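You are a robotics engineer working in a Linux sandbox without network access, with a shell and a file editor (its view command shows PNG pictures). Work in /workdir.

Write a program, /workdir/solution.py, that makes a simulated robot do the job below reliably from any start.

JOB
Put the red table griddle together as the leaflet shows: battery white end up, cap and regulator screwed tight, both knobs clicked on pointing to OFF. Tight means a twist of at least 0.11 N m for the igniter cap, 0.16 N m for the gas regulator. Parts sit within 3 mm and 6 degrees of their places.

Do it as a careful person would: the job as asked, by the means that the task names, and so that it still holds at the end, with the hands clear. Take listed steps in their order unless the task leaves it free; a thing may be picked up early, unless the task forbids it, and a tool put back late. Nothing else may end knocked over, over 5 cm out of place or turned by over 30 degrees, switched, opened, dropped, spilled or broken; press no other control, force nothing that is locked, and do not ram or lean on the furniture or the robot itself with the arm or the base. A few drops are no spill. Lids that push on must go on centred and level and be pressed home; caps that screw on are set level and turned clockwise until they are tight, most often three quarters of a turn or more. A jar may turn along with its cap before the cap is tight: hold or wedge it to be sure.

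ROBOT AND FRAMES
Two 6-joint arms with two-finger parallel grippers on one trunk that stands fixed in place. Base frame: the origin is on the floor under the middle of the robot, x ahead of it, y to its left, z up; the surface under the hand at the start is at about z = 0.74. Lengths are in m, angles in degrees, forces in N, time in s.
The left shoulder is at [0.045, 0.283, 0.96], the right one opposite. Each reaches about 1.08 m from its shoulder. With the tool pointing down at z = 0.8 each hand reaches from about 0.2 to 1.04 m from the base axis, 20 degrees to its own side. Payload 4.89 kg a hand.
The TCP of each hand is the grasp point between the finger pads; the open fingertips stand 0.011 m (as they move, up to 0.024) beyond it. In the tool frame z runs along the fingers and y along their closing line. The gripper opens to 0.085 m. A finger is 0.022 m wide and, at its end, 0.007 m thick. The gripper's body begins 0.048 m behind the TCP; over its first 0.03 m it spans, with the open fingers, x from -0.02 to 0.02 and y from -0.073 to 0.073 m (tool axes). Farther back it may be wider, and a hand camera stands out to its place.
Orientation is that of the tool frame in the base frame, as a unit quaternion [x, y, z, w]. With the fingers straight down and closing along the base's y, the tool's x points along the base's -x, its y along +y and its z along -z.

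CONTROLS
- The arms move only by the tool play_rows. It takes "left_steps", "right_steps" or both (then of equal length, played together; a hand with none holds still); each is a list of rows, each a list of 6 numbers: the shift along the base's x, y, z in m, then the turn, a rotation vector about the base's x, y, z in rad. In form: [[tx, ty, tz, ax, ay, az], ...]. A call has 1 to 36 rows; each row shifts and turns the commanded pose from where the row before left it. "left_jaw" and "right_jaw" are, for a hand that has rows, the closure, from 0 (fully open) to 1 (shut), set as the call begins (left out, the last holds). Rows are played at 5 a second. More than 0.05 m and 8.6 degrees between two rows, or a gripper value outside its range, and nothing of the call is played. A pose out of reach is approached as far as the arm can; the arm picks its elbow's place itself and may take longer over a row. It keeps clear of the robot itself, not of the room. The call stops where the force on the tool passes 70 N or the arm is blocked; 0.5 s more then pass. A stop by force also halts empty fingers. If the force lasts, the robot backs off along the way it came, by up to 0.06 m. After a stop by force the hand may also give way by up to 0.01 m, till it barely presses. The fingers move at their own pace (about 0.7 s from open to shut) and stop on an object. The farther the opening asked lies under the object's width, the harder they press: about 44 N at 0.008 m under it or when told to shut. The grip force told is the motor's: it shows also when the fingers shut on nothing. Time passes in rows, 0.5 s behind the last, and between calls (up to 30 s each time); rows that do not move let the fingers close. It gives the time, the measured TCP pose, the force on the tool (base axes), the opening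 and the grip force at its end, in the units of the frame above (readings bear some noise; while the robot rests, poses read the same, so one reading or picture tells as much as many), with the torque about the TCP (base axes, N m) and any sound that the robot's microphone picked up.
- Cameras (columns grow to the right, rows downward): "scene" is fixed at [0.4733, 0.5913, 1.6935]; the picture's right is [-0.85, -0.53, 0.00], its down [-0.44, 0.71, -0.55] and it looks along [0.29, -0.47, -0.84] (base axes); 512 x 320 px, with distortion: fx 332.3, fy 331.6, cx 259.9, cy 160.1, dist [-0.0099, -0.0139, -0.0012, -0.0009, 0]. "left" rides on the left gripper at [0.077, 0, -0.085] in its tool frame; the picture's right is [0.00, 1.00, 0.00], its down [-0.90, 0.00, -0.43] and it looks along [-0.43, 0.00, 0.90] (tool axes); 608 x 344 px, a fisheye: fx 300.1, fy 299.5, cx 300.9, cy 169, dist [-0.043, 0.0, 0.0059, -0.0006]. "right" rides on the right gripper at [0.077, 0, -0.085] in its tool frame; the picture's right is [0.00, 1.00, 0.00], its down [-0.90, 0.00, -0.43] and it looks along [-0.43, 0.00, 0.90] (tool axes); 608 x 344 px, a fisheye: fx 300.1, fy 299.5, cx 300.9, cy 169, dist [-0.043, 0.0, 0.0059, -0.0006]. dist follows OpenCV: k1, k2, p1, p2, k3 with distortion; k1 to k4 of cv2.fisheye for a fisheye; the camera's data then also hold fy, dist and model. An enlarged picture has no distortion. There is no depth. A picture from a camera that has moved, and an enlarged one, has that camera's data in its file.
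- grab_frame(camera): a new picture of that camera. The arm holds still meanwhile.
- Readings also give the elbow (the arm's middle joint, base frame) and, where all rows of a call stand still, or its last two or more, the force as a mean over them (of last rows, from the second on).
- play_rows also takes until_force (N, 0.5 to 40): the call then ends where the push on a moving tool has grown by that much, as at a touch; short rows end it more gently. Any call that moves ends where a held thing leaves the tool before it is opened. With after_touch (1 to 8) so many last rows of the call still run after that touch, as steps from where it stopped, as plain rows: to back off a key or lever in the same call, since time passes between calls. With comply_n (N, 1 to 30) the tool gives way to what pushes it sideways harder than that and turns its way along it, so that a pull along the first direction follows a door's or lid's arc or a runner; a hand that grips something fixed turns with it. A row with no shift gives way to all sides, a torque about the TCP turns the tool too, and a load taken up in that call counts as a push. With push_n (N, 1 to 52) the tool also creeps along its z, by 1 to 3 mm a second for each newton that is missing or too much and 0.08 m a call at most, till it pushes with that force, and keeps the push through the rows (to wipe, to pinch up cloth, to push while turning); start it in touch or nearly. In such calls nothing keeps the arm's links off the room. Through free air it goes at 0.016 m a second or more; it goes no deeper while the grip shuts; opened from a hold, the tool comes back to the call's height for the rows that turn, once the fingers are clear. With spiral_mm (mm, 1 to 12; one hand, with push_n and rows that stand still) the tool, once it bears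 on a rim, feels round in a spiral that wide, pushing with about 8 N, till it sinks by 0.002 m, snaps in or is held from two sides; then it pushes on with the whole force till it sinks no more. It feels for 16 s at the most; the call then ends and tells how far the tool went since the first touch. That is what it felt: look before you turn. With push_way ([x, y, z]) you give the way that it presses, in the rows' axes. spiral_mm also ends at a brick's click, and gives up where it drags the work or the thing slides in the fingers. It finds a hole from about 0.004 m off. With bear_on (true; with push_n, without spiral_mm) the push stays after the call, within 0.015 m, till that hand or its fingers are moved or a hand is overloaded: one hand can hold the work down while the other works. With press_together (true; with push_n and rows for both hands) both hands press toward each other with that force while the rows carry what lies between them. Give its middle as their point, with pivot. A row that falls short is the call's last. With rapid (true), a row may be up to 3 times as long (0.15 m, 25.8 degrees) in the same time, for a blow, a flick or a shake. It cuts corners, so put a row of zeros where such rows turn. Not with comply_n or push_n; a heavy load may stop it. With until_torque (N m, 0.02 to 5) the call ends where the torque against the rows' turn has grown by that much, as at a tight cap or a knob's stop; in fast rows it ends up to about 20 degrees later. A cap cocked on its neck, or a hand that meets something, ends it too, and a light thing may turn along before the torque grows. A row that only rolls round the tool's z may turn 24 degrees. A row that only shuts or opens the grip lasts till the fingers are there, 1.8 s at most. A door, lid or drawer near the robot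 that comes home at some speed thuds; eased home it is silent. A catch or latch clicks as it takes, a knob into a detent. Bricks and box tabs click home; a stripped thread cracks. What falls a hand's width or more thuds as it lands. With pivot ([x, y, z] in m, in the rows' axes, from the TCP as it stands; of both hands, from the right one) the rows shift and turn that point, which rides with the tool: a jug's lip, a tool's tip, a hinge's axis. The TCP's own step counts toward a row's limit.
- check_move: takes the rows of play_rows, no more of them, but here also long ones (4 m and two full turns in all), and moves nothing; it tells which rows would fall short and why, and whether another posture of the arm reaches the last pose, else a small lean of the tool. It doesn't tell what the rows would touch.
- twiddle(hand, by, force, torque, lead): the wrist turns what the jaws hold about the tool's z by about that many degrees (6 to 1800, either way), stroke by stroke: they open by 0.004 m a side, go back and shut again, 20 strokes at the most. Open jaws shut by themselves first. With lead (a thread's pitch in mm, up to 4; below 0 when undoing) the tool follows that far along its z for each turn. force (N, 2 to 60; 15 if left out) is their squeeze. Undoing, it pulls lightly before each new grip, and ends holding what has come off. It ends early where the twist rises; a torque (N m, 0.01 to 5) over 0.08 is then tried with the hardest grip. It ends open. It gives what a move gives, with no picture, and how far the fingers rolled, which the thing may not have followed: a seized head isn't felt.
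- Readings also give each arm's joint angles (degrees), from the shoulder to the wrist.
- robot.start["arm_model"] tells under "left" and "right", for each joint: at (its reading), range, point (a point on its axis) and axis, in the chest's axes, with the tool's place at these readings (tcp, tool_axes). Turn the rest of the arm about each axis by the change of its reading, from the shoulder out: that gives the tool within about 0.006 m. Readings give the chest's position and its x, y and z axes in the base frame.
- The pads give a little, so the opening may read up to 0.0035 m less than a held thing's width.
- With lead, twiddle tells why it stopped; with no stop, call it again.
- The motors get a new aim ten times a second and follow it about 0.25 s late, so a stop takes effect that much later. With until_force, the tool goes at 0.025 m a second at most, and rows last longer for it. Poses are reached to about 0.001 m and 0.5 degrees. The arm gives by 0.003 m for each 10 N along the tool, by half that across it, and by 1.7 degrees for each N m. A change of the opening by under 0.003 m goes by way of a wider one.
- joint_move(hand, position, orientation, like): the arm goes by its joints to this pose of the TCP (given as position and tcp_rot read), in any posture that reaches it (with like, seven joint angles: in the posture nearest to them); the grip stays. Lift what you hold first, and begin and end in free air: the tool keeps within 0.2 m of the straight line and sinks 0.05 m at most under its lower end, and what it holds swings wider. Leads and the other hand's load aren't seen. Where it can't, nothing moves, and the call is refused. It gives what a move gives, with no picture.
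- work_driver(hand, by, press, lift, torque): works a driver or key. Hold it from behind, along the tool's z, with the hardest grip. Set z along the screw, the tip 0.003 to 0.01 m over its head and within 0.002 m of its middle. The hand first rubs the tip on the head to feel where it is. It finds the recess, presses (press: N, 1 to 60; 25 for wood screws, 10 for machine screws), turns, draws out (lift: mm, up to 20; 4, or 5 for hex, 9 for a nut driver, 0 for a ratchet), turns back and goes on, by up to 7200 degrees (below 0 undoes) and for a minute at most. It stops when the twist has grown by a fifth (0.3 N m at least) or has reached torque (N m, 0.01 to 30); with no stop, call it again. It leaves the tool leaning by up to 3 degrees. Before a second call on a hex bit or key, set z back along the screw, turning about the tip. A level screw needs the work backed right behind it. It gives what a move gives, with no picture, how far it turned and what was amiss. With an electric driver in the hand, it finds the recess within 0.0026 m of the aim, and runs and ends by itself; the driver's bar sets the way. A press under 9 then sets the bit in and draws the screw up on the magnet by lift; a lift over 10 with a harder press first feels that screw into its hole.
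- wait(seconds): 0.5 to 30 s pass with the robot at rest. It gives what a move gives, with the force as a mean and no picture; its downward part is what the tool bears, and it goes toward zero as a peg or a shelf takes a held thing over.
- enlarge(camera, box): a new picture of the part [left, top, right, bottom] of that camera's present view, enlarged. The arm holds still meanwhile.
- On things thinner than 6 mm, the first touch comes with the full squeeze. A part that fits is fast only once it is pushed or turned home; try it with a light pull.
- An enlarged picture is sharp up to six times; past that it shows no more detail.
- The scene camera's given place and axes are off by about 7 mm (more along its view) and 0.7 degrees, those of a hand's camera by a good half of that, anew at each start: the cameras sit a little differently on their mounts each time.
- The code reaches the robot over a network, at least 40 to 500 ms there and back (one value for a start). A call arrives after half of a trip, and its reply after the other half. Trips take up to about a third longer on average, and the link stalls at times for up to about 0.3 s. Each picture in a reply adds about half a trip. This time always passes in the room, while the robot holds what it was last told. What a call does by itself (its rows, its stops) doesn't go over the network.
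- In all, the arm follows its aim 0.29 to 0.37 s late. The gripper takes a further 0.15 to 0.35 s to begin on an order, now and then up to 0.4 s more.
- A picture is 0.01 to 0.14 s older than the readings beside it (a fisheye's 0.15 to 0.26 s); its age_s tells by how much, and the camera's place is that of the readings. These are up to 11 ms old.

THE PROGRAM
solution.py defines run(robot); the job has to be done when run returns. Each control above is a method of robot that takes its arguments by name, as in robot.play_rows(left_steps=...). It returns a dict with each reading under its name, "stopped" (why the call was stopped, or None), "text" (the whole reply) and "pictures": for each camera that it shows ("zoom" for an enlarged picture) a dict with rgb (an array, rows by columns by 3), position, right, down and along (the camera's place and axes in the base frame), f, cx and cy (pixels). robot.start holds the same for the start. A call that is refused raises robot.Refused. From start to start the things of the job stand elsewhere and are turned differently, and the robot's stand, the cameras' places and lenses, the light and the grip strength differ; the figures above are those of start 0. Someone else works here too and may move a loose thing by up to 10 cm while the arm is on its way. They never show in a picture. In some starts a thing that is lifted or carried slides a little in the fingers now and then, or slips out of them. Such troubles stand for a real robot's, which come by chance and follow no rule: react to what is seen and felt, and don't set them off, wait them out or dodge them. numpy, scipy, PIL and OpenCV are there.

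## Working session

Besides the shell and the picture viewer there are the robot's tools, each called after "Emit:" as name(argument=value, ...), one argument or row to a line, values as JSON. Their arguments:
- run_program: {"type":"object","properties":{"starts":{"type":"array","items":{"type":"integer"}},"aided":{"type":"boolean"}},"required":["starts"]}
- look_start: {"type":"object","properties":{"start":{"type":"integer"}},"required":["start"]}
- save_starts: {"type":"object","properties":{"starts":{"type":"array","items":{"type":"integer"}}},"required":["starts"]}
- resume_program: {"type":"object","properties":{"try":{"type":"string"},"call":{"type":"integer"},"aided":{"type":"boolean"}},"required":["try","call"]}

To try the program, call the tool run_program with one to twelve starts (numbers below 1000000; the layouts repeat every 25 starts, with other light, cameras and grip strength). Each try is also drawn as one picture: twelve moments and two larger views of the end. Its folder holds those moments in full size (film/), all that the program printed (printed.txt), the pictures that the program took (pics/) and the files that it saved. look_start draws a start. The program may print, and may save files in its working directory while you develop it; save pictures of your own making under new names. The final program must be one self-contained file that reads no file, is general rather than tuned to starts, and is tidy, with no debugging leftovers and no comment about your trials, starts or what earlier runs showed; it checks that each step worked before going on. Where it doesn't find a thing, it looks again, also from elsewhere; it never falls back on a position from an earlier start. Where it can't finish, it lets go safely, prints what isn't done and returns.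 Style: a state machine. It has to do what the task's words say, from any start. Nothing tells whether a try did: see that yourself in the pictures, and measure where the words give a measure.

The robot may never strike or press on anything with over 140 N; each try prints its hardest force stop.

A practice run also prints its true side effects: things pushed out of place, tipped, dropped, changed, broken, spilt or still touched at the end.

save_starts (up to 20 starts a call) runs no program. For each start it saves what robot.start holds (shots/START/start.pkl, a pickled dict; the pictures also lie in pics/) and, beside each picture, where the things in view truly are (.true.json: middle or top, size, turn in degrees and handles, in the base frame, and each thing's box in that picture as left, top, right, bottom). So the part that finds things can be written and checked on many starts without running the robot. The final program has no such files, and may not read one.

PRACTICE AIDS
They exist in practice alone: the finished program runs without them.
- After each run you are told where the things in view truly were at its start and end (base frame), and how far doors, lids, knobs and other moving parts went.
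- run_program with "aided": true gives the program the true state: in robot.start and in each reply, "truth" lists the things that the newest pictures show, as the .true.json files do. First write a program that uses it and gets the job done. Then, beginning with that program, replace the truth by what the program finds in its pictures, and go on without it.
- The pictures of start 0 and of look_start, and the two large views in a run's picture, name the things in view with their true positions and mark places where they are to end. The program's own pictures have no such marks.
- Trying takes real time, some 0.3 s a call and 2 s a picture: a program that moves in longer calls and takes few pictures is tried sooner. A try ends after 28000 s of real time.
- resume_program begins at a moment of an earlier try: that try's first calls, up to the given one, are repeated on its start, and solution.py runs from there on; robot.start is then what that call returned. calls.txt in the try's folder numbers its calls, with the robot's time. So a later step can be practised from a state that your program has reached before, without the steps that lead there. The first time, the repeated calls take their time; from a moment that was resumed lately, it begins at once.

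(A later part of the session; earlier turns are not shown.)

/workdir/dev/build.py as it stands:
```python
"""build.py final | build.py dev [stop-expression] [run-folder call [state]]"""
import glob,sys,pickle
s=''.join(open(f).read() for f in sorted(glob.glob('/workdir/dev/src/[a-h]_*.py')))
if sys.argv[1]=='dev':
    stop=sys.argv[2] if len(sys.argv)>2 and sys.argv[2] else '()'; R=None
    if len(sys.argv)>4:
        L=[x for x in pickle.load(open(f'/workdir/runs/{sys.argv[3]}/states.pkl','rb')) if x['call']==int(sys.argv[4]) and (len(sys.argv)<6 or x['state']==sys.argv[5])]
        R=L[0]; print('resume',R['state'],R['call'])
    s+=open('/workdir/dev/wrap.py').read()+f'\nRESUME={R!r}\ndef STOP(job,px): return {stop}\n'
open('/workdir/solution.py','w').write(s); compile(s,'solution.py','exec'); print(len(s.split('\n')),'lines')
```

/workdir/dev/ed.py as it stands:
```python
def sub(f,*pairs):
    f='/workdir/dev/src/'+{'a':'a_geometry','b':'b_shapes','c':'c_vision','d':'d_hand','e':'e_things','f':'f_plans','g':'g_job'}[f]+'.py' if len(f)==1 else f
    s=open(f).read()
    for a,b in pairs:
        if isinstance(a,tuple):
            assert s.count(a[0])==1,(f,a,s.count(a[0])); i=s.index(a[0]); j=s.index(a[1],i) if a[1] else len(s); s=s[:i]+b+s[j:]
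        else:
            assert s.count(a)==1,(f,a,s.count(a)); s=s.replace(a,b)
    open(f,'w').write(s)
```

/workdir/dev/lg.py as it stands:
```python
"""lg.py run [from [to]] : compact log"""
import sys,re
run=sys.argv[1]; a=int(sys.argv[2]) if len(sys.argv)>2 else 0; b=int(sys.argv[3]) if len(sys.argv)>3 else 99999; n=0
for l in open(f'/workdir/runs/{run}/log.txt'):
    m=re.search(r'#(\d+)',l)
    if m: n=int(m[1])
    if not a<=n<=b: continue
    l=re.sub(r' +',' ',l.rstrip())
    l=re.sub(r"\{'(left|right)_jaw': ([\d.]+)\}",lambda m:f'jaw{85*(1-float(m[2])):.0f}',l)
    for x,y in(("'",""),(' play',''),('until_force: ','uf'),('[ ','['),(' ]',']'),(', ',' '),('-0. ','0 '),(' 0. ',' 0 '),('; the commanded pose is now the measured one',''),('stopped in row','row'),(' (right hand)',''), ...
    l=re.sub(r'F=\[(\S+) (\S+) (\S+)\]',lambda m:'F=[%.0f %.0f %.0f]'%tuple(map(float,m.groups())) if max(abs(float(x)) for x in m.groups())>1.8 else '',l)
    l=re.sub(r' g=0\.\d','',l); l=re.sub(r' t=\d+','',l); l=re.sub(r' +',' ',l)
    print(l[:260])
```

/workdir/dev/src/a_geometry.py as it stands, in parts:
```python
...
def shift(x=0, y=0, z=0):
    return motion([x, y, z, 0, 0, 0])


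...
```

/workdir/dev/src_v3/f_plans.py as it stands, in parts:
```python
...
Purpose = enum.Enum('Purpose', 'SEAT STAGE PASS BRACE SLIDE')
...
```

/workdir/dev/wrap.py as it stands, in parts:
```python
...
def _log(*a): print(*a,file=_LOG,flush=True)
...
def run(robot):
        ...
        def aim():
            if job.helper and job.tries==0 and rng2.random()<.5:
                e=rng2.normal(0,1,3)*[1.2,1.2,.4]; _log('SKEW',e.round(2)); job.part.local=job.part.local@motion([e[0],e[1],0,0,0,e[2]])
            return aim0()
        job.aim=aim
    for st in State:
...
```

```bash
cd /workdir/dev; python - <<'E'
from ed import sub
sub('/workdir/dev/wrap.py',('''            return aim0()
''','''            r=aim0()
            if job.part.kind.sheet and job.tries==0 and job.part.attempts==1 and job.plan.purpose is Purpose.SEAT and rng2.random()<.75:
                e=[rng2.normal(0,.8),rng2.choice([-1,1])*rng2.uniform(1,3.5),0]; _log('SKEW',np.round(e,2)); job.part.local=job.part.local@shift(*e)
            return r
'''))
E
python build.py dev "list(State.__members__) if job.troubles>7 else (('ONLY',5,6,7,8,9,10,11),'SKEW')"; cat t8.py t10.py drops.py
```

```text
2215 lines
from drops import *
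import os
C=pickle.load(open('drops.pkl','rb'))
ims=[]
ids=list(map(int,sys.argv[2:]))
for run in sorted({C[i]['run'][-2:] for i in ids}):
  found={}; R='017_start'+run; L=[load(R,n,True) for n in looks(R)[:5]]; W0=L[-1][2]; W0.note_clutter([x[1] for x in L]); print(run,len(W0.clutter),W0.clutter[W0.on_table(W0.clutter+[0,0,0])|(depth_in(W0.table,W0.clutter)>30)].min(0,initial=9999).round())
  for i,c in enumerate(C):
    if not c['run'].endswith(run): continue
    if i not in ids:
        if os.path.exists(f'/tmp/good{i}.pkl'): found.update(pickle.load(open(f'/tmp/good{i}.pkl','rb')))
        continue
    L=[load(c['run'],n) for n in c['looks'][-3:]]; l,_,W,h,p=load(c['run'],c['looks'][-1],True)
    W.clutter=W0.clutter
    for k,T in found.items(): W.things[k].put(T)
    views=[x[1] for x in L]; t0=time.time()
    [W.place(t,W.confirm(t,views)[1]) for t in (W.body,W.block,W.parts[-1]) if t.pose is not None and t.base is None and W.shows(views,t)]; t0=time.time(); p.put(None); W.surveyed=True; m,T=W.seek(p,[views]); m0=0
    if T is None: print(i,c['name'],'none'); continue
    ctr=moved(T,p.shape.centre); e=None if c['truth'] is None else (ctr-c['truth'][:3]).round()
    if e is not None and norm(e)<9: found[W.things.index(p)]=T; pickle.dump({W.things.index(p):T},open(f'/tmp/good{i}.pkl','wb'))
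    print(i,c['name'],f'{m0:.2f} {m:.2f}',e,'up',T[2,:3].round(2),f'{time.time()-t0:.0f}s',flush=True)
    c['found']=(m,T); pickle.dump((c,dict(found)),open(f'/tmp/found{i}.pkl','wb'))
    v=views[1]; im,M=crop(v,ctr if c['truth'] is None else c['truth'][:3],max(55,p.shape.radius*1.25),168)
    for u in v.edge_points(p.shape,T)[1][::3]: cv2.circle(im,tuple(((u-M[:,2])/M[0,0]*16).astype(int)),8,(255,0,255),-1,cv2.LINE_AA,4)
    cv2.putText(im,f"{i} {m:.2f}",(3,12),0,.45,(0,255,255)); ims.append(im)
tile(ims,9,f'/workdir/pics/{sys.argv[1]}.png')
from drops import *
ims=[]
for i in map(int,sys.argv[1:]):
    c,found=pickle.load(open(f'/tmp/found{i}.pkl','rb')); m,T=c['found']
    for n in c['looks'][-3:]:
        l,v,W,h,p=load(c['run'],n); s=300/v.size[0]
        im=cv2.resize(np.clip(v.rgb[...,::-1]*1.3,0,255).astype(np.uint8),None,fx=s,fy=s,interpolation=cv2.INTER_AREA)
        for u in v.edge_points(p.shape,T)[1][::3]: cv2.circle(im,tuple((u*s*16).astype(int)),10,(255,0,255),-1,cv2.LINE_AA,4)
        cv2.circle(im,tuple((v.project(c['truth'][None,:3])[0]*s).astype(int)),4,(0,255,255),1)
        im=im[::-1,::-1].copy(); cv2.putText(im,f"{i} {m:.2f}",(3,12),0,.45,(0,255,255)); ims.append(im)
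tile(ims,6,'/workdir/pics/v.png')
from vl import *
import re,ast
def cases(pat='017'):
    out=[]
    for f in sorted(glob.glob(f'/workdir/runs/{pat}*/log.txt')):
        run=f.split('/')[3]; cur=None
        for l in open(f):
            if l.startswith('DROPPED'): cur=dict(run=run,name=l[8:l.index('[')].strip(),at=np.array(l[l.index('[')+1:l.index(']')].split(),float),looks=[],truth=None); out.append(cur)
            elif re.match('[A-Z]+ #',l): cur=None
            elif cur and ' look ' in l: cur['looks'].append(int(l.split()[0][1:]))
            elif cur and l.startswith('TRUTH'):
                t=ast.literal_eval(l[6:])
                if t: cur['truth']=np.r_[np.array(t[0][1])*1000,t[0][2]]
    return out
def crop(v,c,r,S=210):
    u=v.project(c[None])[0]; k=r*v.focal/norm(c-v.eye); M=np.float32([[-k*2/S,0,u[0]+k],[0,-k*2/S,u[1]+k]])
    return np.clip(cv2.warpAffine(v.rgb[...,::-1],M,(S,S),flags=cv2.INTER_LINEAR|cv2.WARP_INVERSE_MAP)*1.3,0,255).astype(np.uint8),M
if __name__=='__main__':
    C=cases(); pickle.dump(C,open('drops.pkl','wb')); ims=[]
    order=['burner','battery','cap','regulator','knob','guard','cup','plate']
    for i,c in sorted(enumerate(C),key=lambda x:[k for k,o in enumerate(order) if o in x[1]['name']][0]):
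        l,v,W,h,p=load(c['run'],c['looks'][-2])
        ctr=c['truth'][:3] if c['truth'] is not None else c['at']*[1,1,0]+[0,0,750]
        im,_=crop(v,ctr,max(55,p.shape.radius*1.25),168); cv2.putText(im,f"{i} {c['run'][-2:]} {'?' if c['truth'] is None else int(ctr[2]-740)}",(3,12),0,.45,(0,255,255)); ims.append(im)
    print(len(C)); tile(ims,9,'/workdir/pics/v.png')
```

```bash
cd /workdir/dev; (OMP_NUM_THREADS=1 nohup python t8.py da $(seq 0 33) > t8a.txt 2>&1 &) ; (OMP_NUM_THREADS=1 nohup python t8.py db $(seq 34 66) > t8b.txt 2>&1 &); echo started
```

```text
started
```

Emit:
run_program(
  starts=[51,61,54,57],
  aided=true,
)

```text
start 51: the program ran to its end; ended at 521 s after 223 calls; force stops 0; side effects: none; picture: runs/027_start51/film.png
truly, at the start (base frame, m): table griddle body middle [0.856, 0.089, 0.781], turned -92.0 degrees; burner tube middle [0.738, -0.109, 0.749], turned -94.0 degrees; burner tube middle [0.695, -0.167, 0.749], turned -89.0 degrees; igniter battery middle [0.89, -0.148, 0.771], turned -122.0 degrees; short wind guard middle [0.92, 0.394, 0.772], turned -81.0 degrees; short wind guard middle [0.959, 0.401, 0.772], turned -81.0 degrees; long wind guard middle [0.999, 0.407, 0.772], turned -81.0 degrees; drip cup middle [0.909, -0.303, 0.76], turned -84.0 degrees; small cooking plate middle [0.752, 0.426, 0.759], turned -89.0 degrees; control knob middle [0.747, -0.235, 0.75], turned -56.0 degrees; control knob middle [0.715, -0.314, 0.75], turned -154.0 degrees; igniter cap middle [0.864, -0.237, 0.75], turned -62.0 degrees; gas regulator middle [0.843, -0.34, 0.765], turned -73.0 degrees
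truly, at the end (base frame, m): table griddle body middle [0.792, 0.092, 0.781], turned -92.0 degrees; burner tube middle [0.738, -0.109, 0.749], turned -94.0 degrees; burner tube middle [0.695, -0.167, 0.749], turned -89.0 degrees; igniter battery middle [0.89, -0.148, 0.771], turned -122.0 degrees; short wind guard middle [0.809, 0.238, 0.8], turned -2.0 degrees; short wind guard middle [0.799, -0.054, 0.8], turned -1.0 degrees; long wind guard middle [0.901, 0.124, 0.8], turned -91.0 degrees; drip cup middle [0.918, -0.014, 0.786], turned -92.0 degrees; small cooking plate middle [0.815, 0.092, 0.827], turned -92.0 degrees; control knob middle [0.67, 0.053, 0.798], turned -91.0 degrees; control knob middle [0.672, 0.139, 0.798], turned -92.0 degrees; igniter cap middle [0.864, -0.237, 0.75], turned -62.0 degrees; gas regulator middle [0.843, -0.34, 0.765], turned -73.0 degrees; folded grey t-shirt middle [0.443, 0.774, 0.771], turned 1.0 degrees; orange napkin middle [0.725, -0.641, 0.746]; folded grey t-shirt middle [0.439, 0.783, 0.75], turned -1.0 degrees
The griddle is put together.
clock 520.9 calls 223 cpu 196

start 61: the program ran to its end; ended at 767 s after 263 calls; force stops 0; side effects: none; picture: runs/027_start61/film.png
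truly, at the start (base frame, m): table griddle body middle [0.812, 0.082, 0.781], turned -91.0 degrees; burner tube middle [0.712, -0.123, 0.749], turned -95.0 degrees; burner tube middle [0.755, -0.181, 0.749], turned -88.0 degrees; igniter battery middle [0.915, -0.128, 0.771], turned -85.0 degrees; short wind guard middle [0.926, 0.385, 0.772], turned -95.0 degrees; short wind guard middle [0.966, 0.381, 0.772], turned -95.0 degrees; long wind guard middle [1.005, 0.377, 0.772], turned -95.0 degrees; drip cup middle [0.995, -0.27, 0.76], turned -54.0 degrees; small cooking plate middle [0.728, 0.454, 0.759], turned -85.0 degrees; control knob middle [0.734, -0.248, 0.75], turned -45.0 degrees; control knob middle [0.888, -0.302, 0.75], turned -91.0 degrees; igniter cap middle [0.792, -0.27, 0.75], turned -105.0 degrees; gas regulator middle [0.818, -0.331, 0.765], turned -89.0 degrees
truly, at the end (base frame, m): table griddle body middle [0.793, 0.084, 0.781], turned -91.0 degrees; burner tube middle [0.712, -0.123, 0.749], turned -95.0 degrees; burner tube middle [0.755, -0.181, 0.749], turned -88.0 degrees; igniter battery middle [0.915, -0.128, 0.771], turned -85.0 degrees; short wind guard middle [0.873, 0.39, 0.772], turned -96.0 degrees; short wind guard middle [0.916, 0.386, 0.772], turned -96.0 degrees; long wind guard middle [0.901, 0.116, 0.8], turned -91.0 degrees; drip cup middle [0.995, -0.27, 0.76], turned -54.0 degrees; small cooking plate middle [0.695, 0.419, 0.759], turned -85.0 degrees; control knob middle [0.672, 0.129, 0.798], turned -91.0 degrees; control knob middle [0.671, 0.043, 0.798], turned -90.0 degrees; igniter cap middle [0.792, -0.27, 0.75], turned -105.0 degrees; gas regulator middle [0.818, -0.331, 0.765], turned -89.0 degrees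; guard block middle [0.913, 0.386, 0.75], turned -96.0 degrees; folded grey t-shirt middle [0.443, 0.774, 0.771], turned 1.0 degrees; orange napkin middle [0.725, -0.641, 0.746]
# 186 RETRY: the short guard does not go home
# 215 APPROACH: the short guard is not where it was
# 223 APPROACH: no way to take the short guard
# 231 APPROACH: no way to take the short guard
# 239 APPROACH: no way to take the short guard
# 247 APPROACH: no way to take the short guard
# 255 APPROACH: no way to take the short guard
# 263 APPROACH: no way to take the short guard
STOP at RECOVER 263
Not done: short guard, short guard, drip cup, cooking plate
clock 766.0 calls 263 cpu 436

start 54: the program ran to its end; ended at 593 s after 234 calls; force stops 0; side effects: none; picture: runs/027_start54/film.png
truly, at the start (base frame, m): table griddle body middle [0.779, 0.079, 0.781], turned -87.0 degrees; burner tube middle [0.804, -0.117, 0.749], turned -94.0 degrees; burner tube middle [0.741, -0.182, 0.749], turned -90.0 degrees; igniter battery middle [0.94, -0.173, 0.771], turned -90.0 degrees; short wind guard middle [0.92, 0.436, 0.772], turned -106.0 degrees; short wind guard middle [0.958, 0.424, 0.772], turned -106.0 degrees; long wind guard middle [0.996, 0.413, 0.772], turned -106.0 degrees; drip cup middle [0.976, -0.279, 0.76], turned -109.0 degrees; small cooking plate middle [0.748, 0.407, 0.759], turned -89.0 degrees; control knob middle [0.674, -0.261, 0.75], turned -69.0 degrees; control knob middle [0.735, -0.329, 0.75], turned -85.0 degrees; igniter cap middle [0.872, -0.171, 0.75], turned -69.0 degrees; gas regulator middle [0.897, -0.312, 0.765], turned -97.0 degrees
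truly, at the end (base frame, m): table griddle body middle [0.779, 0.079, 0.781], turned -87.0 degrees; burner tube middle [0.804, -0.117, 0.749], turned -94.0 degrees; burner tube middle [0.741, -0.182, 0.749], turned -90.0 degrees; igniter battery middle [0.94, -0.173, 0.771], turned -90.0 degrees; short wind guard middle [0.889, 0.447, 0.772], turned -106.0 degrees; short wind guard middle [0.8, -0.064, 0.811], turned -177.0 degrees; long wind guard middle [0.884, 0.12, 0.8], turned 93.0 degrees; drip cup middle [0.976, -0.279, 0.76], turned -109.0 degrees; small cooking plate middle [0.748, 0.407, 0.759], turned -89.0 degrees; control knob middle [0.656, 0.115, 0.798], turned -87.0 degrees; control knob middle [0.66, 0.029, 0.798], turned -87.0 degrees; igniter cap middle [0.872, -0.171, 0.75], turned -69.0 degrees; gas regulator middle [0.897, -0.312, 0.765], turned -97.0 degrees; leaflet middle [1.109, -0.043, 0.873], turned -75.0 degrees; battery holder middle [0.94, -0.173, 0.75], turned -90.0 degrees; folded grey t-shirt middle [0.443, 0.775, 0.771], turned 1.0 degrees
# 172 CARRY: the short guard is not in the fingers as it should be
# 186 APPROACH: no way to take the short guard
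# 194 APPROACH: no way to take the short guard
# 202 APPROACH: no way to take the short guard
# 210 APPROACH: no way to take the short guard
# 218 APPROACH: no way to take the short guard
# 226 APPROACH: no way to take the short guard
# 234 APPROACH: no way to take the short guard
STOP at RECOVER 234
Not done: short guard, short guard, drip cup, cooking plate
clock 593.3 calls 234 cpu 352

start 57: the program ran to its end; ended at 457 s after 211 calls; force stops 0; side effects: none; picture: runs/027_start57/film.png
truly, at the start (base frame, m): table griddle body middle [0.81, 0.092, 0.781], turned -91.0 degrees; burner tube middle [0.738, -0.123, 0.749], turned -88.0 degrees; burner tube middle [0.747, -0.169, 0.749], turned -90.0 degrees; igniter battery middle [0.893, -0.109, 0.771], turned -101.0 degrees; short wind guard middle [0.896, 0.438, 0.772], turned -87.0 degrees; short wind guard middle [0.936, 0.44, 0.772], turned -87.0 degrees; long wind guard middle [0.975, 0.443, 0.772], turned -87.0 degrees; drip cup middle [0.983, -0.269, 0.76], turned -71.0 degrees; small cooking plate middle [0.727, 0.441, 0.759], turned -91.0 degrees; control knob middle [0.778, -0.25, 0.75], turned -43.0 degrees; control knob middle [0.657, -0.265, 0.75], turned -135.0 degrees; igniter cap middle [0.894, -0.194, 0.75], turned -109.0 degrees; gas regulator middle [0.903, -0.351, 0.765], turned -78.0 degrees; battery holder middle [0.893, -0.109, 0.75], turned -101.0 degrees
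truly, at the end (base frame, m): table griddle body middle [0.79, 0.093, 0.781], turned -91.0 degrees; burner tube middle [0.738, -0.123, 0.749], turned -88.0 degrees; burner tube middle [0.747, -0.169, 0.749], turned -90.0 degrees; igniter battery middle [0.893, -0.109, 0.771], turned -101.0 degrees; short wind guard middle [0.803, 0.239, 0.8], turned -1.0 degrees; short wind guard middle [0.801, -0.053, 0.8], turned 0.0 degrees; long wind guard middle [0.899, 0.127, 0.8], turned -90.0 degrees; drip cup middle [0.918, -0.012, 0.786], turned -91.0 degrees; small cooking plate middle [0.812, 0.093, 0.827], turned -91.0 degrees; control knob middle [0.669, 0.051, 0.798], turned -89.0 degrees; control knob middle [0.67, 0.137, 0.798], turned -91.0 degrees; igniter cap middle [0.894, -0.194, 0.75], turned -109.0 degrees; gas regulator middle [0.903, -0.351, 0.765], turned -78.0 degrees; orange napkin middle [0.725, -0.64, 0.746]; folded grey t-shirt middle [0.443, 0.775, 0.771], turned 1.0 degrees; folded grey t-shirt middle [0.438, 0.783, 0.75], turned -1.0 degrees
The griddle is put together.
clock 456.8 calls 211 cpu 187
```

```bash
cd /workdir/dev; python lg.py 027_start61 135 225 | grep -v "hunt " | cut -c1-230
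```

```text
 #135 l n=4 {push_n: 2.5 } p=[798.3 -60.3 860.] w=2.8 g=31.8
 #136 l n=4 {push_n: 2.5 } p=[800.7 -60.4 859.8] F=[-1 -1 2] w=2.8 g=31.9
 #137 l n=4 {push_n: 2.5 } p=[798.7 -59.3 859.7] F=[1 -0 2] w=2.8 g=31.6
 #138 l n=4 {push_n: 2.5 } p=[797.2 -61.2 859.8] w=2.8 g=32.2
 #139 l n=4 {push_n: 2.5 } p=[801.6 -61. 858.] w=2.8 g=31.8
 #140 l n=4 {push_n: 2.5 } p=[799.8 -59.8 858.] F=[8 -3 1] w=3.2 g=31.5
 #141 l n=4 {push_n: 2.5 } p=[799.8 -60.6 857.8] F=[6 -0 2] w=3.1 g=31.5
 #142 l n=4 {push_n: 2.5 } p=[802.6 -60.8 855.] w=3.1 g=31.3
RETRY #142 short guard
 #143 l n=3 p=[802.7 -61. 878.9] w=3.1 g=31.8
AIM #143 short guard
 #144 look l
 confirm body m=0.90 d=[0.1 -0.1 0.1 0 0 -0.] at [805. 84. 740.] 0.4s
 confirm short guard m=0.78 d=[-0.1 -2.1 0 0.3 0.1 -1.] at [803. -62. 816.] 0.2s
SEAT #144 short guard
 #145 l n=1 p=[801.4 -60.3 878.8] w=3.1 g=32.1
 #146 l n=3 {uf6} p=[801. -60.4 866.7] w=3.1 g=31.6
 #147 l n=1 p=[801.8 -60.8 866.6] w=3.1 g=31.7
 #148 l n=17 {uf2.5} p=[802.1 -60.2 859.9] w=3.1 g=31.5 ["row 6: the force on the tool changed by as much as was asked; the commanded pose now lies on the rows line as far along as th"]
 #149 l n=4 {push_n: 2.5 } p=[801.3 -59.6 859.9] F=[2 -1 3] w=3.1 g=31.6
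 #150 l n=4 {push_n: 2.5 } p=[800.7 -60.2 859.8] F=[-0 1 3] w=3.1 g=31.3
 #151 l n=4 {push_n: 2.5 } p=[803.8 -60.5 859.8] F=[-0 0 2] w=3.1 g=31.8
 #152 l n=4 {push_n: 2.5 } p=[800.9 -59.3 859.7] w=3.1 g=32.0
 #153 l n=4 {push_n: 2.5 } p=[800.3 -60.7 859.8] w=3.1 g=31.8
 #154 l n=4 {push_n: 2.5 } p=[804. -60.7 859.6] F=[-1 -1 2] w=3.1 g=32.0
 #155 l n=4 {push_n: 2.5 } p=[800.7 -59.4 860.] F=[2 -0 2] w=3.1 g=31.9
 #156 l n=4 {push_n: 2.5 } p=[800.1 -61.2 859.6] w=3.1 g=31.5
 #157 l n=4 {push_n: 2.5 } p=[805.5 -60.8 859.8] F=[-1 -1 3] w=3.1 g=31.7
RETRY #157 short guard
 #158 l n=2 p=[806.3 -60. 877.3] w=3.1 g=32.1
AIM #158 short guard
 #159 look l
 confirm body m=0.91 d=[0. -0.2 -0.1 0 0 0.] at [805. 84. 740.] 0.3s
 confirm short guard m=0.77 d=[0 0 0. -0.1 0 -0.5] at [806. -61. 814.] 0.2s
SEAT #159 short guard
 #160 l n=1 p=[801.7 -60.6 877.5] w=3.1 g=31.2
 #161 l n=3 {uf6} p=[801.7 -60.6 866.] w=3.1 g=31.8
 #162 l n=16 {uf2.5} p=[801.8 -60.8 859.9] w=3.1 g=31.7 ["row 5: the force on the tool changed by as much as was asked; the commanded pose now lies on the rows line as far along as th"]
 #163 l n=4 {push_n: 2.5 } p=[801. -60.5 859.7] F=[0 -1 3] w=3.1 g=32.1
 #164 l n=4 {push_n: 2.5 } p=[800.7 -61.3 859.5] F=[0 1 3] w=3.1 g=31.4
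 #165 l n=4 {push_n: 2.5 } p=[803.1 -61.4 858.6] w=3.1 g=31.3
 #166 l n=4 {push_n: 2.5 } p=[801.3 -60.8 858.1] F=[1 -2 0] w=3.1 g=31.7
 #167 l n=4 {push_n: 2.5 } p=[800.3 -61.7 856.] w=3.1 g=31.3
 #168 l n=4 {push_n: 2.5 } p=[802.9 -61.6 852.9] F=[-3 -1 2] w=3.1 g=31.8
 #169 l n=4 {push_n: 2.5 } p=[800.5 -61. 852.] F=[1 -2 -1] w=3.1 g=32.1
 #170 l n=4 {push_n: 2.5 } p=[800.2 -62. 850.1] F=[2 -0 1] w=3.1 g=31.5
 #171 l n=4 {push_n: 2.5 } p=[803.1 -62.1 848.5] F=[-6 -1 1] w=3.1 g=31.8
RETRY #171 short guard
 #172 l n=4 p=[805. -60.9 877.6] w=2.9 g=32.3
AIM #172 short guard
 #173 look l
 confirm body m=0.91 d=[-0.1 -0.1 0.1 0 0 -0.] at [804. 84. 740.] 0.3s
 confirm short guard m=0.84 d=[0.1 -0.1 -0.2 -0.1 -0.2 -0.2] at [805. -62. 814.] 0.2s
SEAT #173 short guard
 #174 l n=1 p=[801.9 -60.8 877.] w=2.9 g=32.7
 #175 l n=3 {uf6} p=[801.9 -60.9 867.2] w=2.9 g=31.8
 #176 l n=17 {uf2.5} p=[801.7 -60.9 859.9] w=2.9 g=31.9 ["row 6: the force on the tool changed by as much as was asked; the commanded pose now lies on the rows line as far along as th"]
 #177 l n=4 {push_n: 2.5 } p=[800.9 -60.6 859.8] w=2.9 g=31.2
 #178 l n=4 {push_n: 2.5 } p=[800.7 -60.6 859.8] F=[0 -0 2] w=2.9 g=31.3
 #179 l n=4 {push_n: 2.5 } p=[803.1 -61.5 859.4] F=[-1 1 2] w=2.9 g=31.8
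 #180 l n=4 {push_n: 2.5 } p=[800.7 -60.5 859.8] F=[1 -1 2] w=2.9 g=31.4
 #181 l n=4 {push_n: 2.5 } p=[799.8 -61.2 859.6] F=[-0 -0 2] w=2.9 g=31.6
 #182 l n=4 {push_n: 2.5 } p=[804.3 -61.1 859.5] F=[-0 0 3] w=2.9 g=31.5
 #183 l n=4 {push_n: 2.5 } p=[800.1 -60.1 860.] F=[1 0 3] w=2.9 g=31.8
 #184 l n=4 {push_n: 2.5 } p=[799.8 -62. 859.7] w=2.9 g=31.6
 #185 l n=4 {push_n: 2.5 } p=[805.5 -61.8 859.3] F=[-1 -0 3] w=2.9 g=31.4
RETRY #185 short guard
 #186 l n=2 p=[805.5 -60.5 877.6] w=2.9 g=31.4
!!! TROUBLE the short guard does not go home
RECOVER #186 short guard
 #187 l n=21 p=[913. 385.1 902.6] w=2.9 g=31.8
 #188 l n=35 {uf7} p=[913.9 385.1 823.9] w=2.9 g=31.8 ["row 29: the force on the tool changed by as much as was asked; the commanded pose now lies on the rows line as far along as t"]
 #189 l n=1 jaw13 p=[913.9 385.1 823.9] w=13.0
 #190 l n=4 p=[913.6 384.9 869.4] w=13.0
LOOK_AROUND #190 short guard
 #191 l n=3 jaw85 p=[924.1 341.9 901.8] w=85.3
 #192 look l
 #193 l n=15 jaw85 p=[954.4 403.8 900.4] w=85.3
 #194 look l
 #195 l n=15 jaw85 p=[887. 421.8 900.2] w=85.3
 #196 look l
 confirm cooking plate m=0.75 d=[0.7 0.7 0 0 0 -0.1] at [717. 454. 740.] 1.8s
 confirm guard block m=0.88 d=[0.1 -0.1 -0.2 0 0 -0.1] at [913. 386. 740.] 0.8s
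 huntT short guard m=0.27 at [907. 393. 762.] up [-1. 0 -0.] 4.5s
 huntT short guard m=0.81 at [735. 549. 761.] up [-0.61 0.04 -0.79] 14.7s
 huntT short guard m=0.76 at [732. 548. 762.] up [-0.58 -0.01 0.81] 12.6s
CHOOSE #196 short guard
LOOK_AROUND #196 short guard
 #197 l n=6 jaw85 p=[708.5 585.5 900.8] w=85.3
 #198 look l
 #199 l n=15 jaw85 p=[776.3 566.4 900.5] w=85.3
 #200 look l
 #201 l n=15 jaw85 p=[746.7 504.7 900.6] w=85.3
 #202 look l
 confirm cooking plate m=0.92 d=[-0.1 -1.3 -0.2 0 0. 0.2] at [717. 453. 740.] 0.7s
 confirm guard block m=0.82 d=[-0.3 0 0. 0 0 0.1] at [912. 387. 740.] 1.6s
 huntT short guard m=0.80 at [737. 547. 750.] up [-0.99 0.05 -0.12] 4.3s
CHOOSE #202 short guard
APPROACH #202 short guard
 plan none 20.9s
APPROACH #202 cooking plate slide cooking plate
 #203 l n=12 jaw60 p=[704.3 588.5 846.3] w=60.0
 #204 look l
 confirm cooking plate m=0.95 d=[-0.3 0.4 0.1 0 0 -0.1] at [717. 453. 740.] 0.2s
 plan SLIDE [l w3.6+20 c0.3 lean0 hd5 at[705. 589. 785.]] -> [l w3.6+9 c0.3 lean0 hd5 at[670. 553. 785.]] 1.0s
APPROACH #204 cooking plate slide cooking plate
 plan SLIDE [l w3.6+20 c0.3 lean0 hd5 at[705. 589. 785.]] -> [l w3.6+9 c0.3 lean0 hd5 at[670. 554. 785.]] 0.4s
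GRASP #204 cooking plate slide cooking plate
 #205 l n=1 jaw24 p=[705.1 588.1 846.2] w=23.3
 #206 l n=13 {uf6} p=[704.7 588.2 785.5] w=23.3
 #207 look l
 confirm cooking plate m=0.88 d=[2.5 -3.5 0 0 0 0.] at [719. 450. 740.] 0.2s
 #208 l n=1 jaw0 p=[704.6 588.4 785.6] w=3.2 g=33.0
SLIDE #208 cooking plate slide cooking plate
 #209 l n=11 {uf35} p=[670.1 553. 785.3] F=[2 1 3] w=3.2 g=33.2
 #210 l n=1 jaw14 p=[670. 552.8 784.3] w=12.8
 #211 l n=2 p=[670.4 553. 808.3] w=12.8
 #212 l n=1 jaw60 p=[669.8 552.8 837.4] w=59.9
 #213 look l
 confirm cooking plate m=0.85 d=[1.6 -0.4 0 0. 0 0.7] at [684. 417. 740.] 0.1s
CHOOSE #213 cooking plate slide cooking plate
APPROACH #213 short guard
 #214 l n=5 jaw60 p=[782.8 538.2 846.5] w=59.9
 #215 look l
 confirm short guard m=0.00 d=[0 0 0 0 0 -0.] at [735. 572. 753.] 0.3s
!!! TROUBLE the short guard is not where it was
 plan PASS [l w52+20 c5.0 lean8 hd5 at[784. 548. 769.]] -> [l w52+20.0 c0.0 lean45 hd0 at[722. 21. 935.]] then SEAT [r w3+20.0 c0.0 lean45 hd11 at[678. -21. 945.]] -> [r w3+9 c0.9 lean0 hd-1 at[802. -62. 838.]] 2.0s
RECOVER #215 short guard
 #216 l n=1 jaw70 p=[782.6 538.3 846.5] w=70.0
 #217 l n=2 p=[783.6 535.3 870.8] w=70.0
LOOK_AROUND #217 short guard
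 #218 l n=11 jaw85 p=[749.2 588.8 899.7] w=85.2
 #219 look l
 #220 l n=15 jaw85 p=[778.7 527.4 900.3] w=85.2
 #221 look l
 #222 l n=15 jaw85 p=[710.2 508.9 900.7] w=85.2
 #223 look l
 confirm cooking plate m=0.86 d=[-0.2 0.1 0.1 0 0. 0.1] at [683. 418. 740.] 0.6s
 confirm guard block m=0.64 d=[-0.6 -0.2 0 0 0 -0.4] at [912. 386. 740.] 1.4s
 huntT short guard m=0.69 at [704. 523. 753.] up [-0.95 0.06 -0.3] 4.0s
CHOOSE #223 short guard
APPROACH #223 short guard
!!! TROUBLE no way to take the short guard
 plan none 18.5s
RECOVER #223 short guard
 #224 l n=1 jaw85 p=[710.3 508.8 900.7] w=85.2
 #225 l n=2 p=[709.5 508.1 924.9] w=85.2
LOOK_AROUND #225 short guard
```

```bash
cd /workdir/dev; python lg.py 027_start54 128 188 | grep -v "hunt " | cut -c1-230; cat t8a.txt t8b.txt
```

```text
 #128 look l
 confirm body m=0.93 d=[0.1 -0.2 -0.1 0 0. 0.] at [790. 79. 740.] 0.3s
 confirm short guard m=0.88 d=[-0.2 -0.4 -6.8 0.2 0.6 -0.1] at [803. -66. 807.] 0.2s
SEAT #128 short guard
 #129 l n=1 p=[799.8 -65.5 878.9] w=2.9 g=20.0
 #130 l n=1 {uf6} p=[799.7 -66.3 875.8] F=[-0 1 -2] w=2.9 g=20.0
 #131 l n=1 p=[799.7 -66.1 875.5] w=2.9 g=19.8
 #132 l n=17 {uf2.5} p=[800.7 -66.2 859.6] w=3.3 g=20.3 ["row 10: the force on the tool changed by as much as was asked; the commanded pose now lies on the rows line as far along as t"]
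 #133 l n=4 {push_n: 2.5 } p=[800.1 -66. 858.9] w=2.8 g=19.9
 #134 l n=4 {push_n: 2.5 } p=[800.1 -66.5 858.9] F=[-1 1 2] w=3.1 g=20.6
 #135 l n=4 {push_n: 2.5 } p=[802. -66.6 858.7] F=[-1 0 3] w=3.1 g=20.3
 #136 l n=4 {push_n: 2.5 } p=[799.1 -66.1 858.2] w=2.6 g=20.3
 #137 l n=4 {push_n: 2.5 } p=[798.7 -66.9 857.8] F=[-1 1 3] w=3.2 g=20.4
 #138 l n=4 {push_n: 2.5 } p=[803. -66.9 858.3] F=[-2 1 3] w=3.2 g=19.7
 #139 l n=4 {push_n: 2.5 } p=[798.6 -65.9 857.6] w=2.9 g=20.0
 #140 l n=4 {push_n: 2.5 } p=[797.9 -67.6 857.1] F=[-2 2 3] w=3.4 g=20.7
 #141 l n=4 {push_n: 2.5 } p=[803.9 -66.9 857.3] F=[-2 2 4] w=3.4 g=20.3
RETRY #141 short guard
 #142 l n=3 p=[804.8 -66.2 885.6] w=2.9 g=20.4
AIM #142 short guard
 #143 look l
 confirm body m=0.92 d=[0.2 0 0.1 0 0 -0.] at [790. 79. 740.] 0.3s
 confirm short guard m=0.88 d=[0 1. -1.8 0 0.2 -0.1] at [804. -67. 812.] 0.2s
SEAT #143 short guard
 #144 l n=1 p=[798.6 -65.7 886.4] w=2.9 g=20.3
 #145 l n=2 {uf6} p=[798.5 -65.8 876.5] w=2.9 g=19.9
 #146 l n=1 p=[798.7 -65. 876.2] w=2.9 g=19.4
 #147 l n=1 p=[799.7 -66.2 876.1] w=2.9 g=20.7
 #148 l n=1 p=[798.8 -65.6 877.2] w=2.9 g=20.1
 #149 l n=17 {uf2.5} p=[799.8 -65.5 857.2] w=2.9 g=19.9 ["row 13: the force on the tool changed by as much as was asked; the commanded pose now lies on the rows line as far along as t"]
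 #150 l n=4 {push_n: 2.5 } p=[799.5 -64.7 856.7] F=[0 0 2] w=2.9 g=19.9
 #151 l n=4 {push_n: 2.5 } p=[798.5 -65.6 856.7] w=2.9 g=20.3
 #152 l n=4 {push_n: 2.5 } p=[801.1 -64.7 856.8] F=[-2 1 3] w=2.9 g=20.2
 #153 l n=4 {push_n: 2.5 } p=[799.1 -64.5 856.3] F=[0 -1 2] w=2.9 g=20.2
RELEASE #153 short guard
 #154 l n=1 jaw13 p=[798.6 -64.4 856.] w=12.8
 #155 l n=1 p=[798.7 -63.3 865.4] w=12.8
 #156 l n=1 jaw60 p=[798.6 -63.7 894.5] w=59.5
CHECK #156 short guard
 #157 l n=4 jaw85 p=[797.1 -35.1 886.7] w=85.0
 #158 look l
 confirm body m=0.81 d=[0.7 -0.5 0.3 0 0 0.] at [791. 79. 740.] 1.2s
 confirm short guard m=0.93 d=[1. -4.3 10.6 -10.2 0.8 -0.4] at [803. -65. 785.] 0.2s
INSPECT #158 short guard
 #159 l n=15 p=[541.5 560.4 1039.9] w=85.0
 #160 r n=15 jaw85 p=[786.1 -22.8 902.9] w=85.0
 #161 look r
 #162 r n=15 jaw85 p=[845.4 -63.8 900.9] w=85.0
 #163 look r
 #164 r n=15 jaw85 p=[789.9 -110.5 899.2] w=85.0
 #165 look r
 confirm body m=0.81 d=[1.5 0.3 -0.7 0 0 -0.1] at [792. 79. 740.] 2.8s
 confirm short guard m=0.92 d=[0. -6.7 11.6 -11.6 1.7 -0.2] at [807. -66. 785.] 0.6s
CHOOSE #165 short guard
APPROACH #165 short guard
 #166 r n=15 jaw60 p=[791.1 -63. 911.4] w=60.3
 #167 look r
 confirm short guard m=0.77 d=[0.1 0 0. 0 0. -0.] at [807. -66. 785.] 0.4s
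 plan SEAT [r w3+20 c1.1 lean12 hd3 at[794. -65. 847.]] -> [r w3+9 c0.8 lean0 hd3 at[800. -66. 837.]] 1.0s
APPROACH #167 short guard
 plan SEAT [r w3+20 c1.1 lean12 hd3 at[794. -65. 847.]] -> [r w3+9 c0.8 lean0 hd3 at[800. -66. 837.]] 0.2s
GRASP #167 short guard
 #168 r n=1 jaw23 p=[792. -62.3 910.1] w=23.1
 #169 r n=13 {uf6} p=[791.3 -64.1 849.6] w=23.1
 #170 look r
 confirm short guard m=0.82 d=[-0.3 -0.3 -0.1 0 0 0.] at [807. -66. 785.] 0.4s
 #171 r n=1 jaw0 p=[791.2 -64.1 849.5] w=2.6 g=20.7
CARRY #171 short guard
 #172 r n=6 p=[796.9 -64. 909.] w=0.1 g=18.4 [row 6: the held thing left the tool]
!!! TROUBLE the short guard is not in the fingers as it should be
RECOVER #172 short guard
 #173 r n=1 jaw10 p=[795.8 -64.2 908.7] w=10.2
 #174 r n=2 p=[796.2 -63. 934.9] w=10.2
LOOK_AROUND #174 short guard
 #175 r n=18 jaw85 p=[774.9 -28.3 900.3] w=85.1
 #176 look r
 #177 r n=15 jaw85 p=[841. -44.4 899.1] w=85.1
 #178 look r
 #179 r n=15 jaw85 p=[812.9 -108.3 901.4] w=85.1
 #180 look r
 confirm body m=0.77 d=[-0.2 -0.4 0.3 -0.1 0 0.] at [792. 79. 740.] 2.0s
 confirm battery holder m=0.92 d=[-0.5 -1.2 -0.1 0 0 -0.4] at [942. -174. 740.] 0.6s
 confirm igniter cap m=0.96 d=[-1.5 -0.1 0 0. 0 -0.3] at [874. -172. 740.] 0.6s
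 confirm burner tube m=0.91 d=[0.3 -0.6 -0.1 0 0 -0.] at [805. -118. 740.] 0.7s
 confirm burner tube m=0.83 d=[1.6 -1.1 -0.1 0 0. 0.4] at [742. -183. 740.] 0.9s
 huntT short guard m=0.84 at [971. -1. 775.] up [-0.78 0.41 0.48] 14.3s
 huntT short guard m=0.88 at [982. -16. 768.] up [-0.78 -0.14 -0.61] 11.6s
CHOOSE #180 short guard
LOOK_AROUND #180 short guard
 #181 r n=4 jaw85 p=[955.6 -78.3 892.6] w=85.1
 #182 look r
 #183 r n=15 jaw85 p=[953. -23.9 904.5] w=85.1
 #184 look r
 #185 r n=15 jaw85 p=[915.8 4.9 893.1] w=85.1
 #186 look r
 huntT short guard m=0.66 at [1027. 1. 742.] up [-1. 0 0.] 3.9s
CHOOSE #186 short guard
APPROACH #186 short guard
!!! TROUBLE no way to take the short guard
 plan none 12.1s
RECOVER #186 short guard
 #187 r n=1 jaw85 p=[915.9 4.8 893.6] w=85.1
 #188 r n=2 p=[909.2 1.1 919.] w=85.1
LOOK_AROUND #188 short guard
25 864 [1072.  -25.  740.]
0 battery 0.00 0.63 [-1.  1.  0.] up [ 0. -0.  1.] 47s
1 igniter cap 0.00 0.83 [-1.  1. -4.] up [ 0.    0.05 -1.  ] 54s
2 knob 0.00 0.64 [-1.  1. -0.] up [ 0. -0.  1.] 300s
3 short guard 0.00 0.79 [ -35. -167.  -17.] up [-0.62  0.12 -0.77] 32s
4 short guard 0.00 0.95 [ 1. -1.  1.] up [-0.95 -0.21  0.21] 13s
5 drip cup 0.00 0.88 [-0.  1. -4.] up [0.01 0.04 1.  ] 27s
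6 cooking plate 0.00 0.68 [ 1. -0. -1.] up [-0.05 -0.28  0.96] 143s
27 1198 [1074. -127.  740.]
7 burner tube 0.00 0.82 [ 1. -1. -4.] up [ 0.01 -0.94 -0.33] 59s
8 battery 0.00 0.74 [2. 1. 1.] up [-0.  0.  1.] 66s
9 igniter cap 0.00 0.86 [2. 1. 1.] up [-0.  0.  1.] 40s
10 long guard 0.00 0.91 [0. 1. 2.] up [-0.88 -0.   -0.48] 19s
11 short guard 0.00 0.79 [ -61. -235.    5.] up [-0.83 -0.55 -0.05] 70s
12 drip cup 0.00 0.91 [ 1.  1. -1.] up [-0. -0.  1.] 67s
29 1581 [ 990. -210.  740.]
13 burner tube 0.00 0.76 [ 1. -2. -0.] up [ 0.03  0.94 -0.35] 105s
14 battery 0.00 0.99 [ 1. -1.  0.] up [-1. -0.  0.] 28s
15 knob 0.00 1.00 [ 1. -1.  0.] up [-0. -0. -1.] 37s
16 long guard 0.00 0.91 [-1.  0. -0.] up [ 0.9  -0.    0.44] 18s
17 short guard 0.00 1.00 [-1.  1.  0.] up [-1. -0.  0.] 15s
18 short guard 0.00 0.90 [-1. -0.  1.] up [-0.89  0.06  0.46] 28s
19 drip cup 0.00 0.88 [ 1. -3. -1.] up [-0.02  1.    0.03] 63s
20 cooking plate 0.00 0.83 [-1.  0.  0.] up [-0. -0.  1.] 107s
31 1689 [1076. -118.  740.]
21 burner tube 0.00 0.92 [1. 1. 0.] up [0. 0. 1.] 33s
22 burner tube 0.00 0.93 [-1.  0.  0.] up [-0.  0.  1.] 5s
23 battery 0.00 0.92 [-1.  0.  0.] up [-1. -0. -0.] 35s
24 igniter cap 0.00 0.86 [-1.  0.  3.] up [ 0.  0. -1.] 25s
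25 knob 0.00 1.01 [-1. -0.  1.] up [-0. -0. -1.] 18s
26 knob 0.00 0.94 [-2. -0.  1.] up [-0. -0. -1.] 17s
33 930 [ 580. -154.  740.]
34 battery 0.00 0.98 [ 1. -1.  0.] up [-1.  0. -0.] 19s
35 gas regulator 0.00 0.90 [ 0. -0.  1.] up [-0.55 -0.84  0.06] 24s
36 knob 0.00 0.83 [ 1. -1. -1.] up [ 0.01 -0.01  1.  ] 45s
37 long guard 0.00 0.75 [ -90. -183.   35.] up [-0.87 -0.5   0.02] 199s
38 drip cup 0.00 0.83 [ 1. -1.  1.] up [0. 1. 0.] 131s
39 cooking plate 0.00 0.77 [-0.  0. -0.] up [ 0.01 -0.32  0.95] 129s
34 1141 [ 579. -254.  740.]
40 burner tube 0.00 0.88 [1. 1. 0.] up [-0. -0.  1.] 34s
41 battery 0.00 0.93 [ 1.  1. -1.] up [ 0.84  0.54 -0.02] 33s
42 igniter cap 0.00 0.95 [1. 0. 0.] up [ 0. -0.  1.] 6s
43 knob 0.00 0.82 [ 2. -1.  0.] up [0. 0. 1.] 51s
44 knob 0.00 0.84 [  -5. -102.    6.] up [-0.03 -1.   -0.  ] 36s
45 long guard 0.00 0.76 [-1. -1.  1.] up [-0.84 -0.01  0.54] 56s
46 short guard 0.00 1.00 [-1. -0.  0.] up [-1. -0. -0.] 17s
47 short guard 0.00 0.97 [-1. -1. -1.] up [-1.  0. -0.] 19s
48 drip cup 0.00 0.79 [-0. -2.  6.] up [-0.21  0.07 -0.98] 69s
35 1155 [1072. -111.  740.]
49 burner tube 0.00 0.92 [ 1. -0.  0.] up [0. 0. 1.] 79s
50 battery 0.00 0.84 [ 2. -1.  0.] up [0. 0. 1.] 78s
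51 gas regulator 0.00 0.94 [ 2. -1.  0.] up [-0. -0.  1.] 5s
52 long guard 0.00 0.76 [ 0.  3. -3.] up [-0.81  0.08  0.58] 46s
53 short guard 0.00 0.69 [ 147. -159.  -22.] up [-1.  0.  0.] 56s
54 drip cup 0.00 0.94 [ 2. -0. -1.] up [-0. -0.  1.] 4s
55 cooking plate 0.00 0.82 [ 1.  0. -0.] up [-0.  0.  1.] 122s
36 889 [1027. -207.  740.]
56 burner tube 0.00 0.74 [-1.  1. -0.] up [-0.45  0.    0.89] 82s
57 battery 0.00 0.97 [-1.  0.  0.] up [-1. -0.  0.] 22s
58 igniter cap 0.00 0.93 [-1.  1.  4.] up [-0.94  0.33  0.01] 29s
59 gas regulator 0.00 0.45 [ 0. -1. 31.] up [ 0. -0.  1.] 59s
60 knob 0.00 0.89 [-1.  0.  0.] up [0. 0. 1.] 18s
61 knob 0.00 0.81 [-0.  2.  1.] up [-0.63 -0.78  0.02] 26s
```

```bash
cd /workdir/dev; python lg.py 027_start61 85 135 | grep -v "hunt " | cut -c1-200; python vl.py 027_start61 $(grep -A1 "^AIM.*short" /workdir/runs/027_start61/log.txt | grep look | sed 's/ *#\([0-9]*\).*/\1/' | head -4) -s 1.15
```

```text
 #85 l n=14 {uf6} p=[734.9 82.8 817.4] w=23.4
 #86 look l
 confirm body m=0.89 d=[-0.1 -0.1 0 0 0 -0.1] at [823. 83. 741.] 0.3s
 #87 l n=1 jaw0 p=[735.2 82.8 817.5] w=2.9 g=32.5
SLIDE #87 body slide body
 #88 l n=5 {uf35} p=[715.9 84.4 817.7] F=[12 -2 -0] w=2.9 g=32.8
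 #89 l n=1 jaw13 p=[716. 84.3 817.7] w=12.5
 #90 l n=3 p=[710.6 84. 851.] w=12.5
 #91 l n=1 jaw60 p=[710.5 83.5 879.] w=60.6
 #92 look l
 confirm body m=0.87 d=[0.1 -0.2 0 0 0 -0.1] at [804. 84. 741.] 0.3s
CHOOSE #92 body slide body
APPROACH #92 short guard slide guard block
 #93 l n=9 jaw60 p=[924.2 384.9 861.5] w=60.6
 #94 look l
 confirm guard block m=0.91 d=[-0.5 0.6 0.2 0 0 -0.2] at [965. 382. 740.] 0.3s
 confirm short guard m=0.90 d=[0.1 -0.1 0 0 0.1 -0.1] at [925. 385. 746.] 0.2s
 plan SLIDE [l w3+20 c1.3 lean0 hd-95 at[926. 385. 810.]] -> [l w3+9 c1.3 lean0 hd-95 at[871. 390. 810.]] 1.0s
APPROACH #94 short guard slide guard block
 plan SLIDE [l w3+20 c1.3 lean0 hd-95 at[925. 386. 810.]] -> [l w3+9 c1.3 lean0 hd-95 at[871. 391. 810.]] 0.1s
GRASP #94 short guard slide guard block
 #95 l n=1 jaw23 p=[926.3 384.1 861.1] w=22.6
 #96 l n=11 {uf6} p=[925.9 385.4 811.3] w=22.6
 #97 look l
 confirm short guard m=0.91 d=[0. -0.1 0 0. 0 0.2] at [925. 385. 746.] 0.2s
 #98 l n=1 jaw0 p=[925.9 385.3 811.1] w=2.9 g=31.7
SLIDE #98 short guard slide guard block
 #99 l n=12 {uf35} p=[871.6 390.5 810.9] F=[2 -0 4] w=3.4 g=31.5
 #100 l n=1 jaw14 p=[871.1 390.5 810.] w=12.6
 #101 l n=2 p=[870.7 389.5 828.4] w=12.6
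 #102 l n=1 jaw60 p=[871. 389.9 856.2] w=60.4
 #103 look l
 confirm guard block m=0.80 d=[2.2 0.2 0.2 0 0. -0.2] at [913. 387. 741.] 0.7s
CHOOSE #103 short guard slide guard block
APPROACH #103 long guard
 #104 l n=2 jaw60 p=[952.9 382. 860.5] w=60.4
 #105 look l
 confirm guard block m=0.80 d=[0.4 -0.3 0 0 0. 0.1] at [913. 387. 741.] 0.7s
 confirm long guard m=0.99 d=[0 -0.2 0 0. 0.1 -0.1] at [953. 382. 747.] 0.2s
 plan SEAT [l w3+20 c1.4 lean0 hd-96 at[953. 383. 810.]] -> [l w3+9 c1.9 lean0 hd-91 at[901. 117. 838.]] 1.4s
APPROACH #105 long guard
 plan SEAT [l w3+20 c1.4 lean0 hd-96 at[953. 383. 810.]] -> [l w3+9 c1.9 lean0 hd-91 at[901. 117. 838.]] 0.2s
GRASP #105 long guard
 #106 l n=1 jaw23 p=[953.6 383. 859.3] w=23.2
 #107 l n=10 {uf6} p=[953.8 381.5 811.7] w=23.2
 #108 look l
 confirm long guard m=0.99 d=[0 0.1 0 0. -0.1 0.] at [953. 383. 747.] 0.2s
 #109 l n=1 p=[954. 381.6 809.5] w=23.2
 #110 l n=1 jaw0 p=[953.8 382.3 809.7] w=2.8 g=31.9
CARRY #110 long guard
 #111 l n=16 p=[902.1 117.9 897.4] w=2.8 g=32.2
AIM #111 long guard
 #112 look l
 confirm body m=0.86 d=[-0.1 0.2 -0.1 0 0 -0.] at [804. 84. 741.] 0.4s
 confirm long guard m=0.84 d=[0.3 0 0 0 -0.3 0.] at [902. 118. 834.] 0.2s
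SEAT #112 long guard
 #113 l n=1 p=[899.6 117. 897.2] w=2.8 g=32.6
 #114 l n=6 {uf6} p=[900.8 116.8 866.2] w=2.8 g=32.2
 #115 l n=16 {uf2.5} p=[900.3 116.7 837.9] w=2.8 g=31.4
RELEASE #115 long guard
 #116 l n=1 jaw13 p=[900.1 115.7 837.7] w=12.7
 #117 l n=2 p=[900.2 116.8 857.] w=12.7
 #118 l n=1 jaw60 p=[899.5 115.5 884.3] w=60.4
CHECK #118 long guard
 #119 l n=4 jaw85 p=[876. 117.3 878.9] w=85.1
 #120 look l
 confirm body m=0.85 d=[-0.4 -0.2 -0.3 0 0. 0.] at [804. 84. 740.] 0.4s
 confirm long guard m=0.92 d=[0.2 -0.7 -0.1 0 -0.6 0.] at [900. 117. 774.] 0.2s
CHOOSE #120 long guard
APPROACH #120 short guard
 #121 l n=9 jaw60 p=[914.2 387.4 859.2] w=60.4
 #122 look l
 confirm guard block m=0.85 d=[-0.7 0 0 0 0 -0.1] at [913. 387. 741.] 0.7s
 confirm short guard m=0.98 d=[0.6 0 0. 0 0.4 -0.] at [913. 387. 747.] 0.2s
 plan SEAT [l w3+20 c1.4 lean0 hd-96 at[914. 387. 810.]] -> [l w3+9 c0.9 lean0 hd-1 at[801. -61. 838.]] 1.5s
APPROACH #122 short guard
 plan SEAT [l w3+20 c1.4 lean0 hd-96 at[913. 387. 810.]] -> [l w3+9 c0.9 lean0 hd-1 at[801. -61. 838.]] 0.2s
GRASP #122 short guard
 #123 l n=1 jaw23 p=[913.1 385. 858.8] w=23.4
 #124 l n=10 {uf6} p=[913. 385.3 811.8] w=23.4
 #125 look l
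 confirm short guard m=0.94 d=[0.7 0.2 0 0 0.3 -0.] at [913. 387. 747.] 0.2s
 #126 l n=1 p=[912.4 386.4 810.] w=23.4
 #127 l n=1 jaw0 p=[912.4 386.4 809.8] w=2.8 g=31.8
CARRY #127 short guard
 #128 l n=24 p=[800.4 -62.5 901.6] w=2.8 g=31.5
AIM #128 short guard
 #129 look l
 confirm body m=0.93 d=[0.6 0 0 0 0 -0.] at [805. 84. 740.] 0.4s
 confirm short guard m=0.93 d=[0.1 -0.6 0.1 -0.5 0 0.1] at [800. -62. 838.] 0.2s
SKEW [1.54 2.24 0.]
SEAT #129 short guard
 #130 l n=1 p=[798.9 -60.6 902.] w=2.8 g=31.4
 #131 l n=7 {uf6} p=[800.5 -61.3 866.4] w=2.8 g=31.8
 #132 l n=1 p=[799.6 -60.9 867.8] w=2.8 g=31.4
 #133 l n=17 {uf2.5} p=[799.3 -60.1 859.7] w=2.8 g=31.8 ["row 7: the force on the tool changed by as much as was asked; the commanded pose now lies on the rows line as far along as th"]
 #134 l n=4 {push_n: 2.5 } p=[798.6 -59.5 859.9] F=[0 -0 4] w=2.8 g=31.9
 #135 l n=4 {push_n: 2.5 } p=[798.3 -60.3 860.] w=2.8 g=31.8
```

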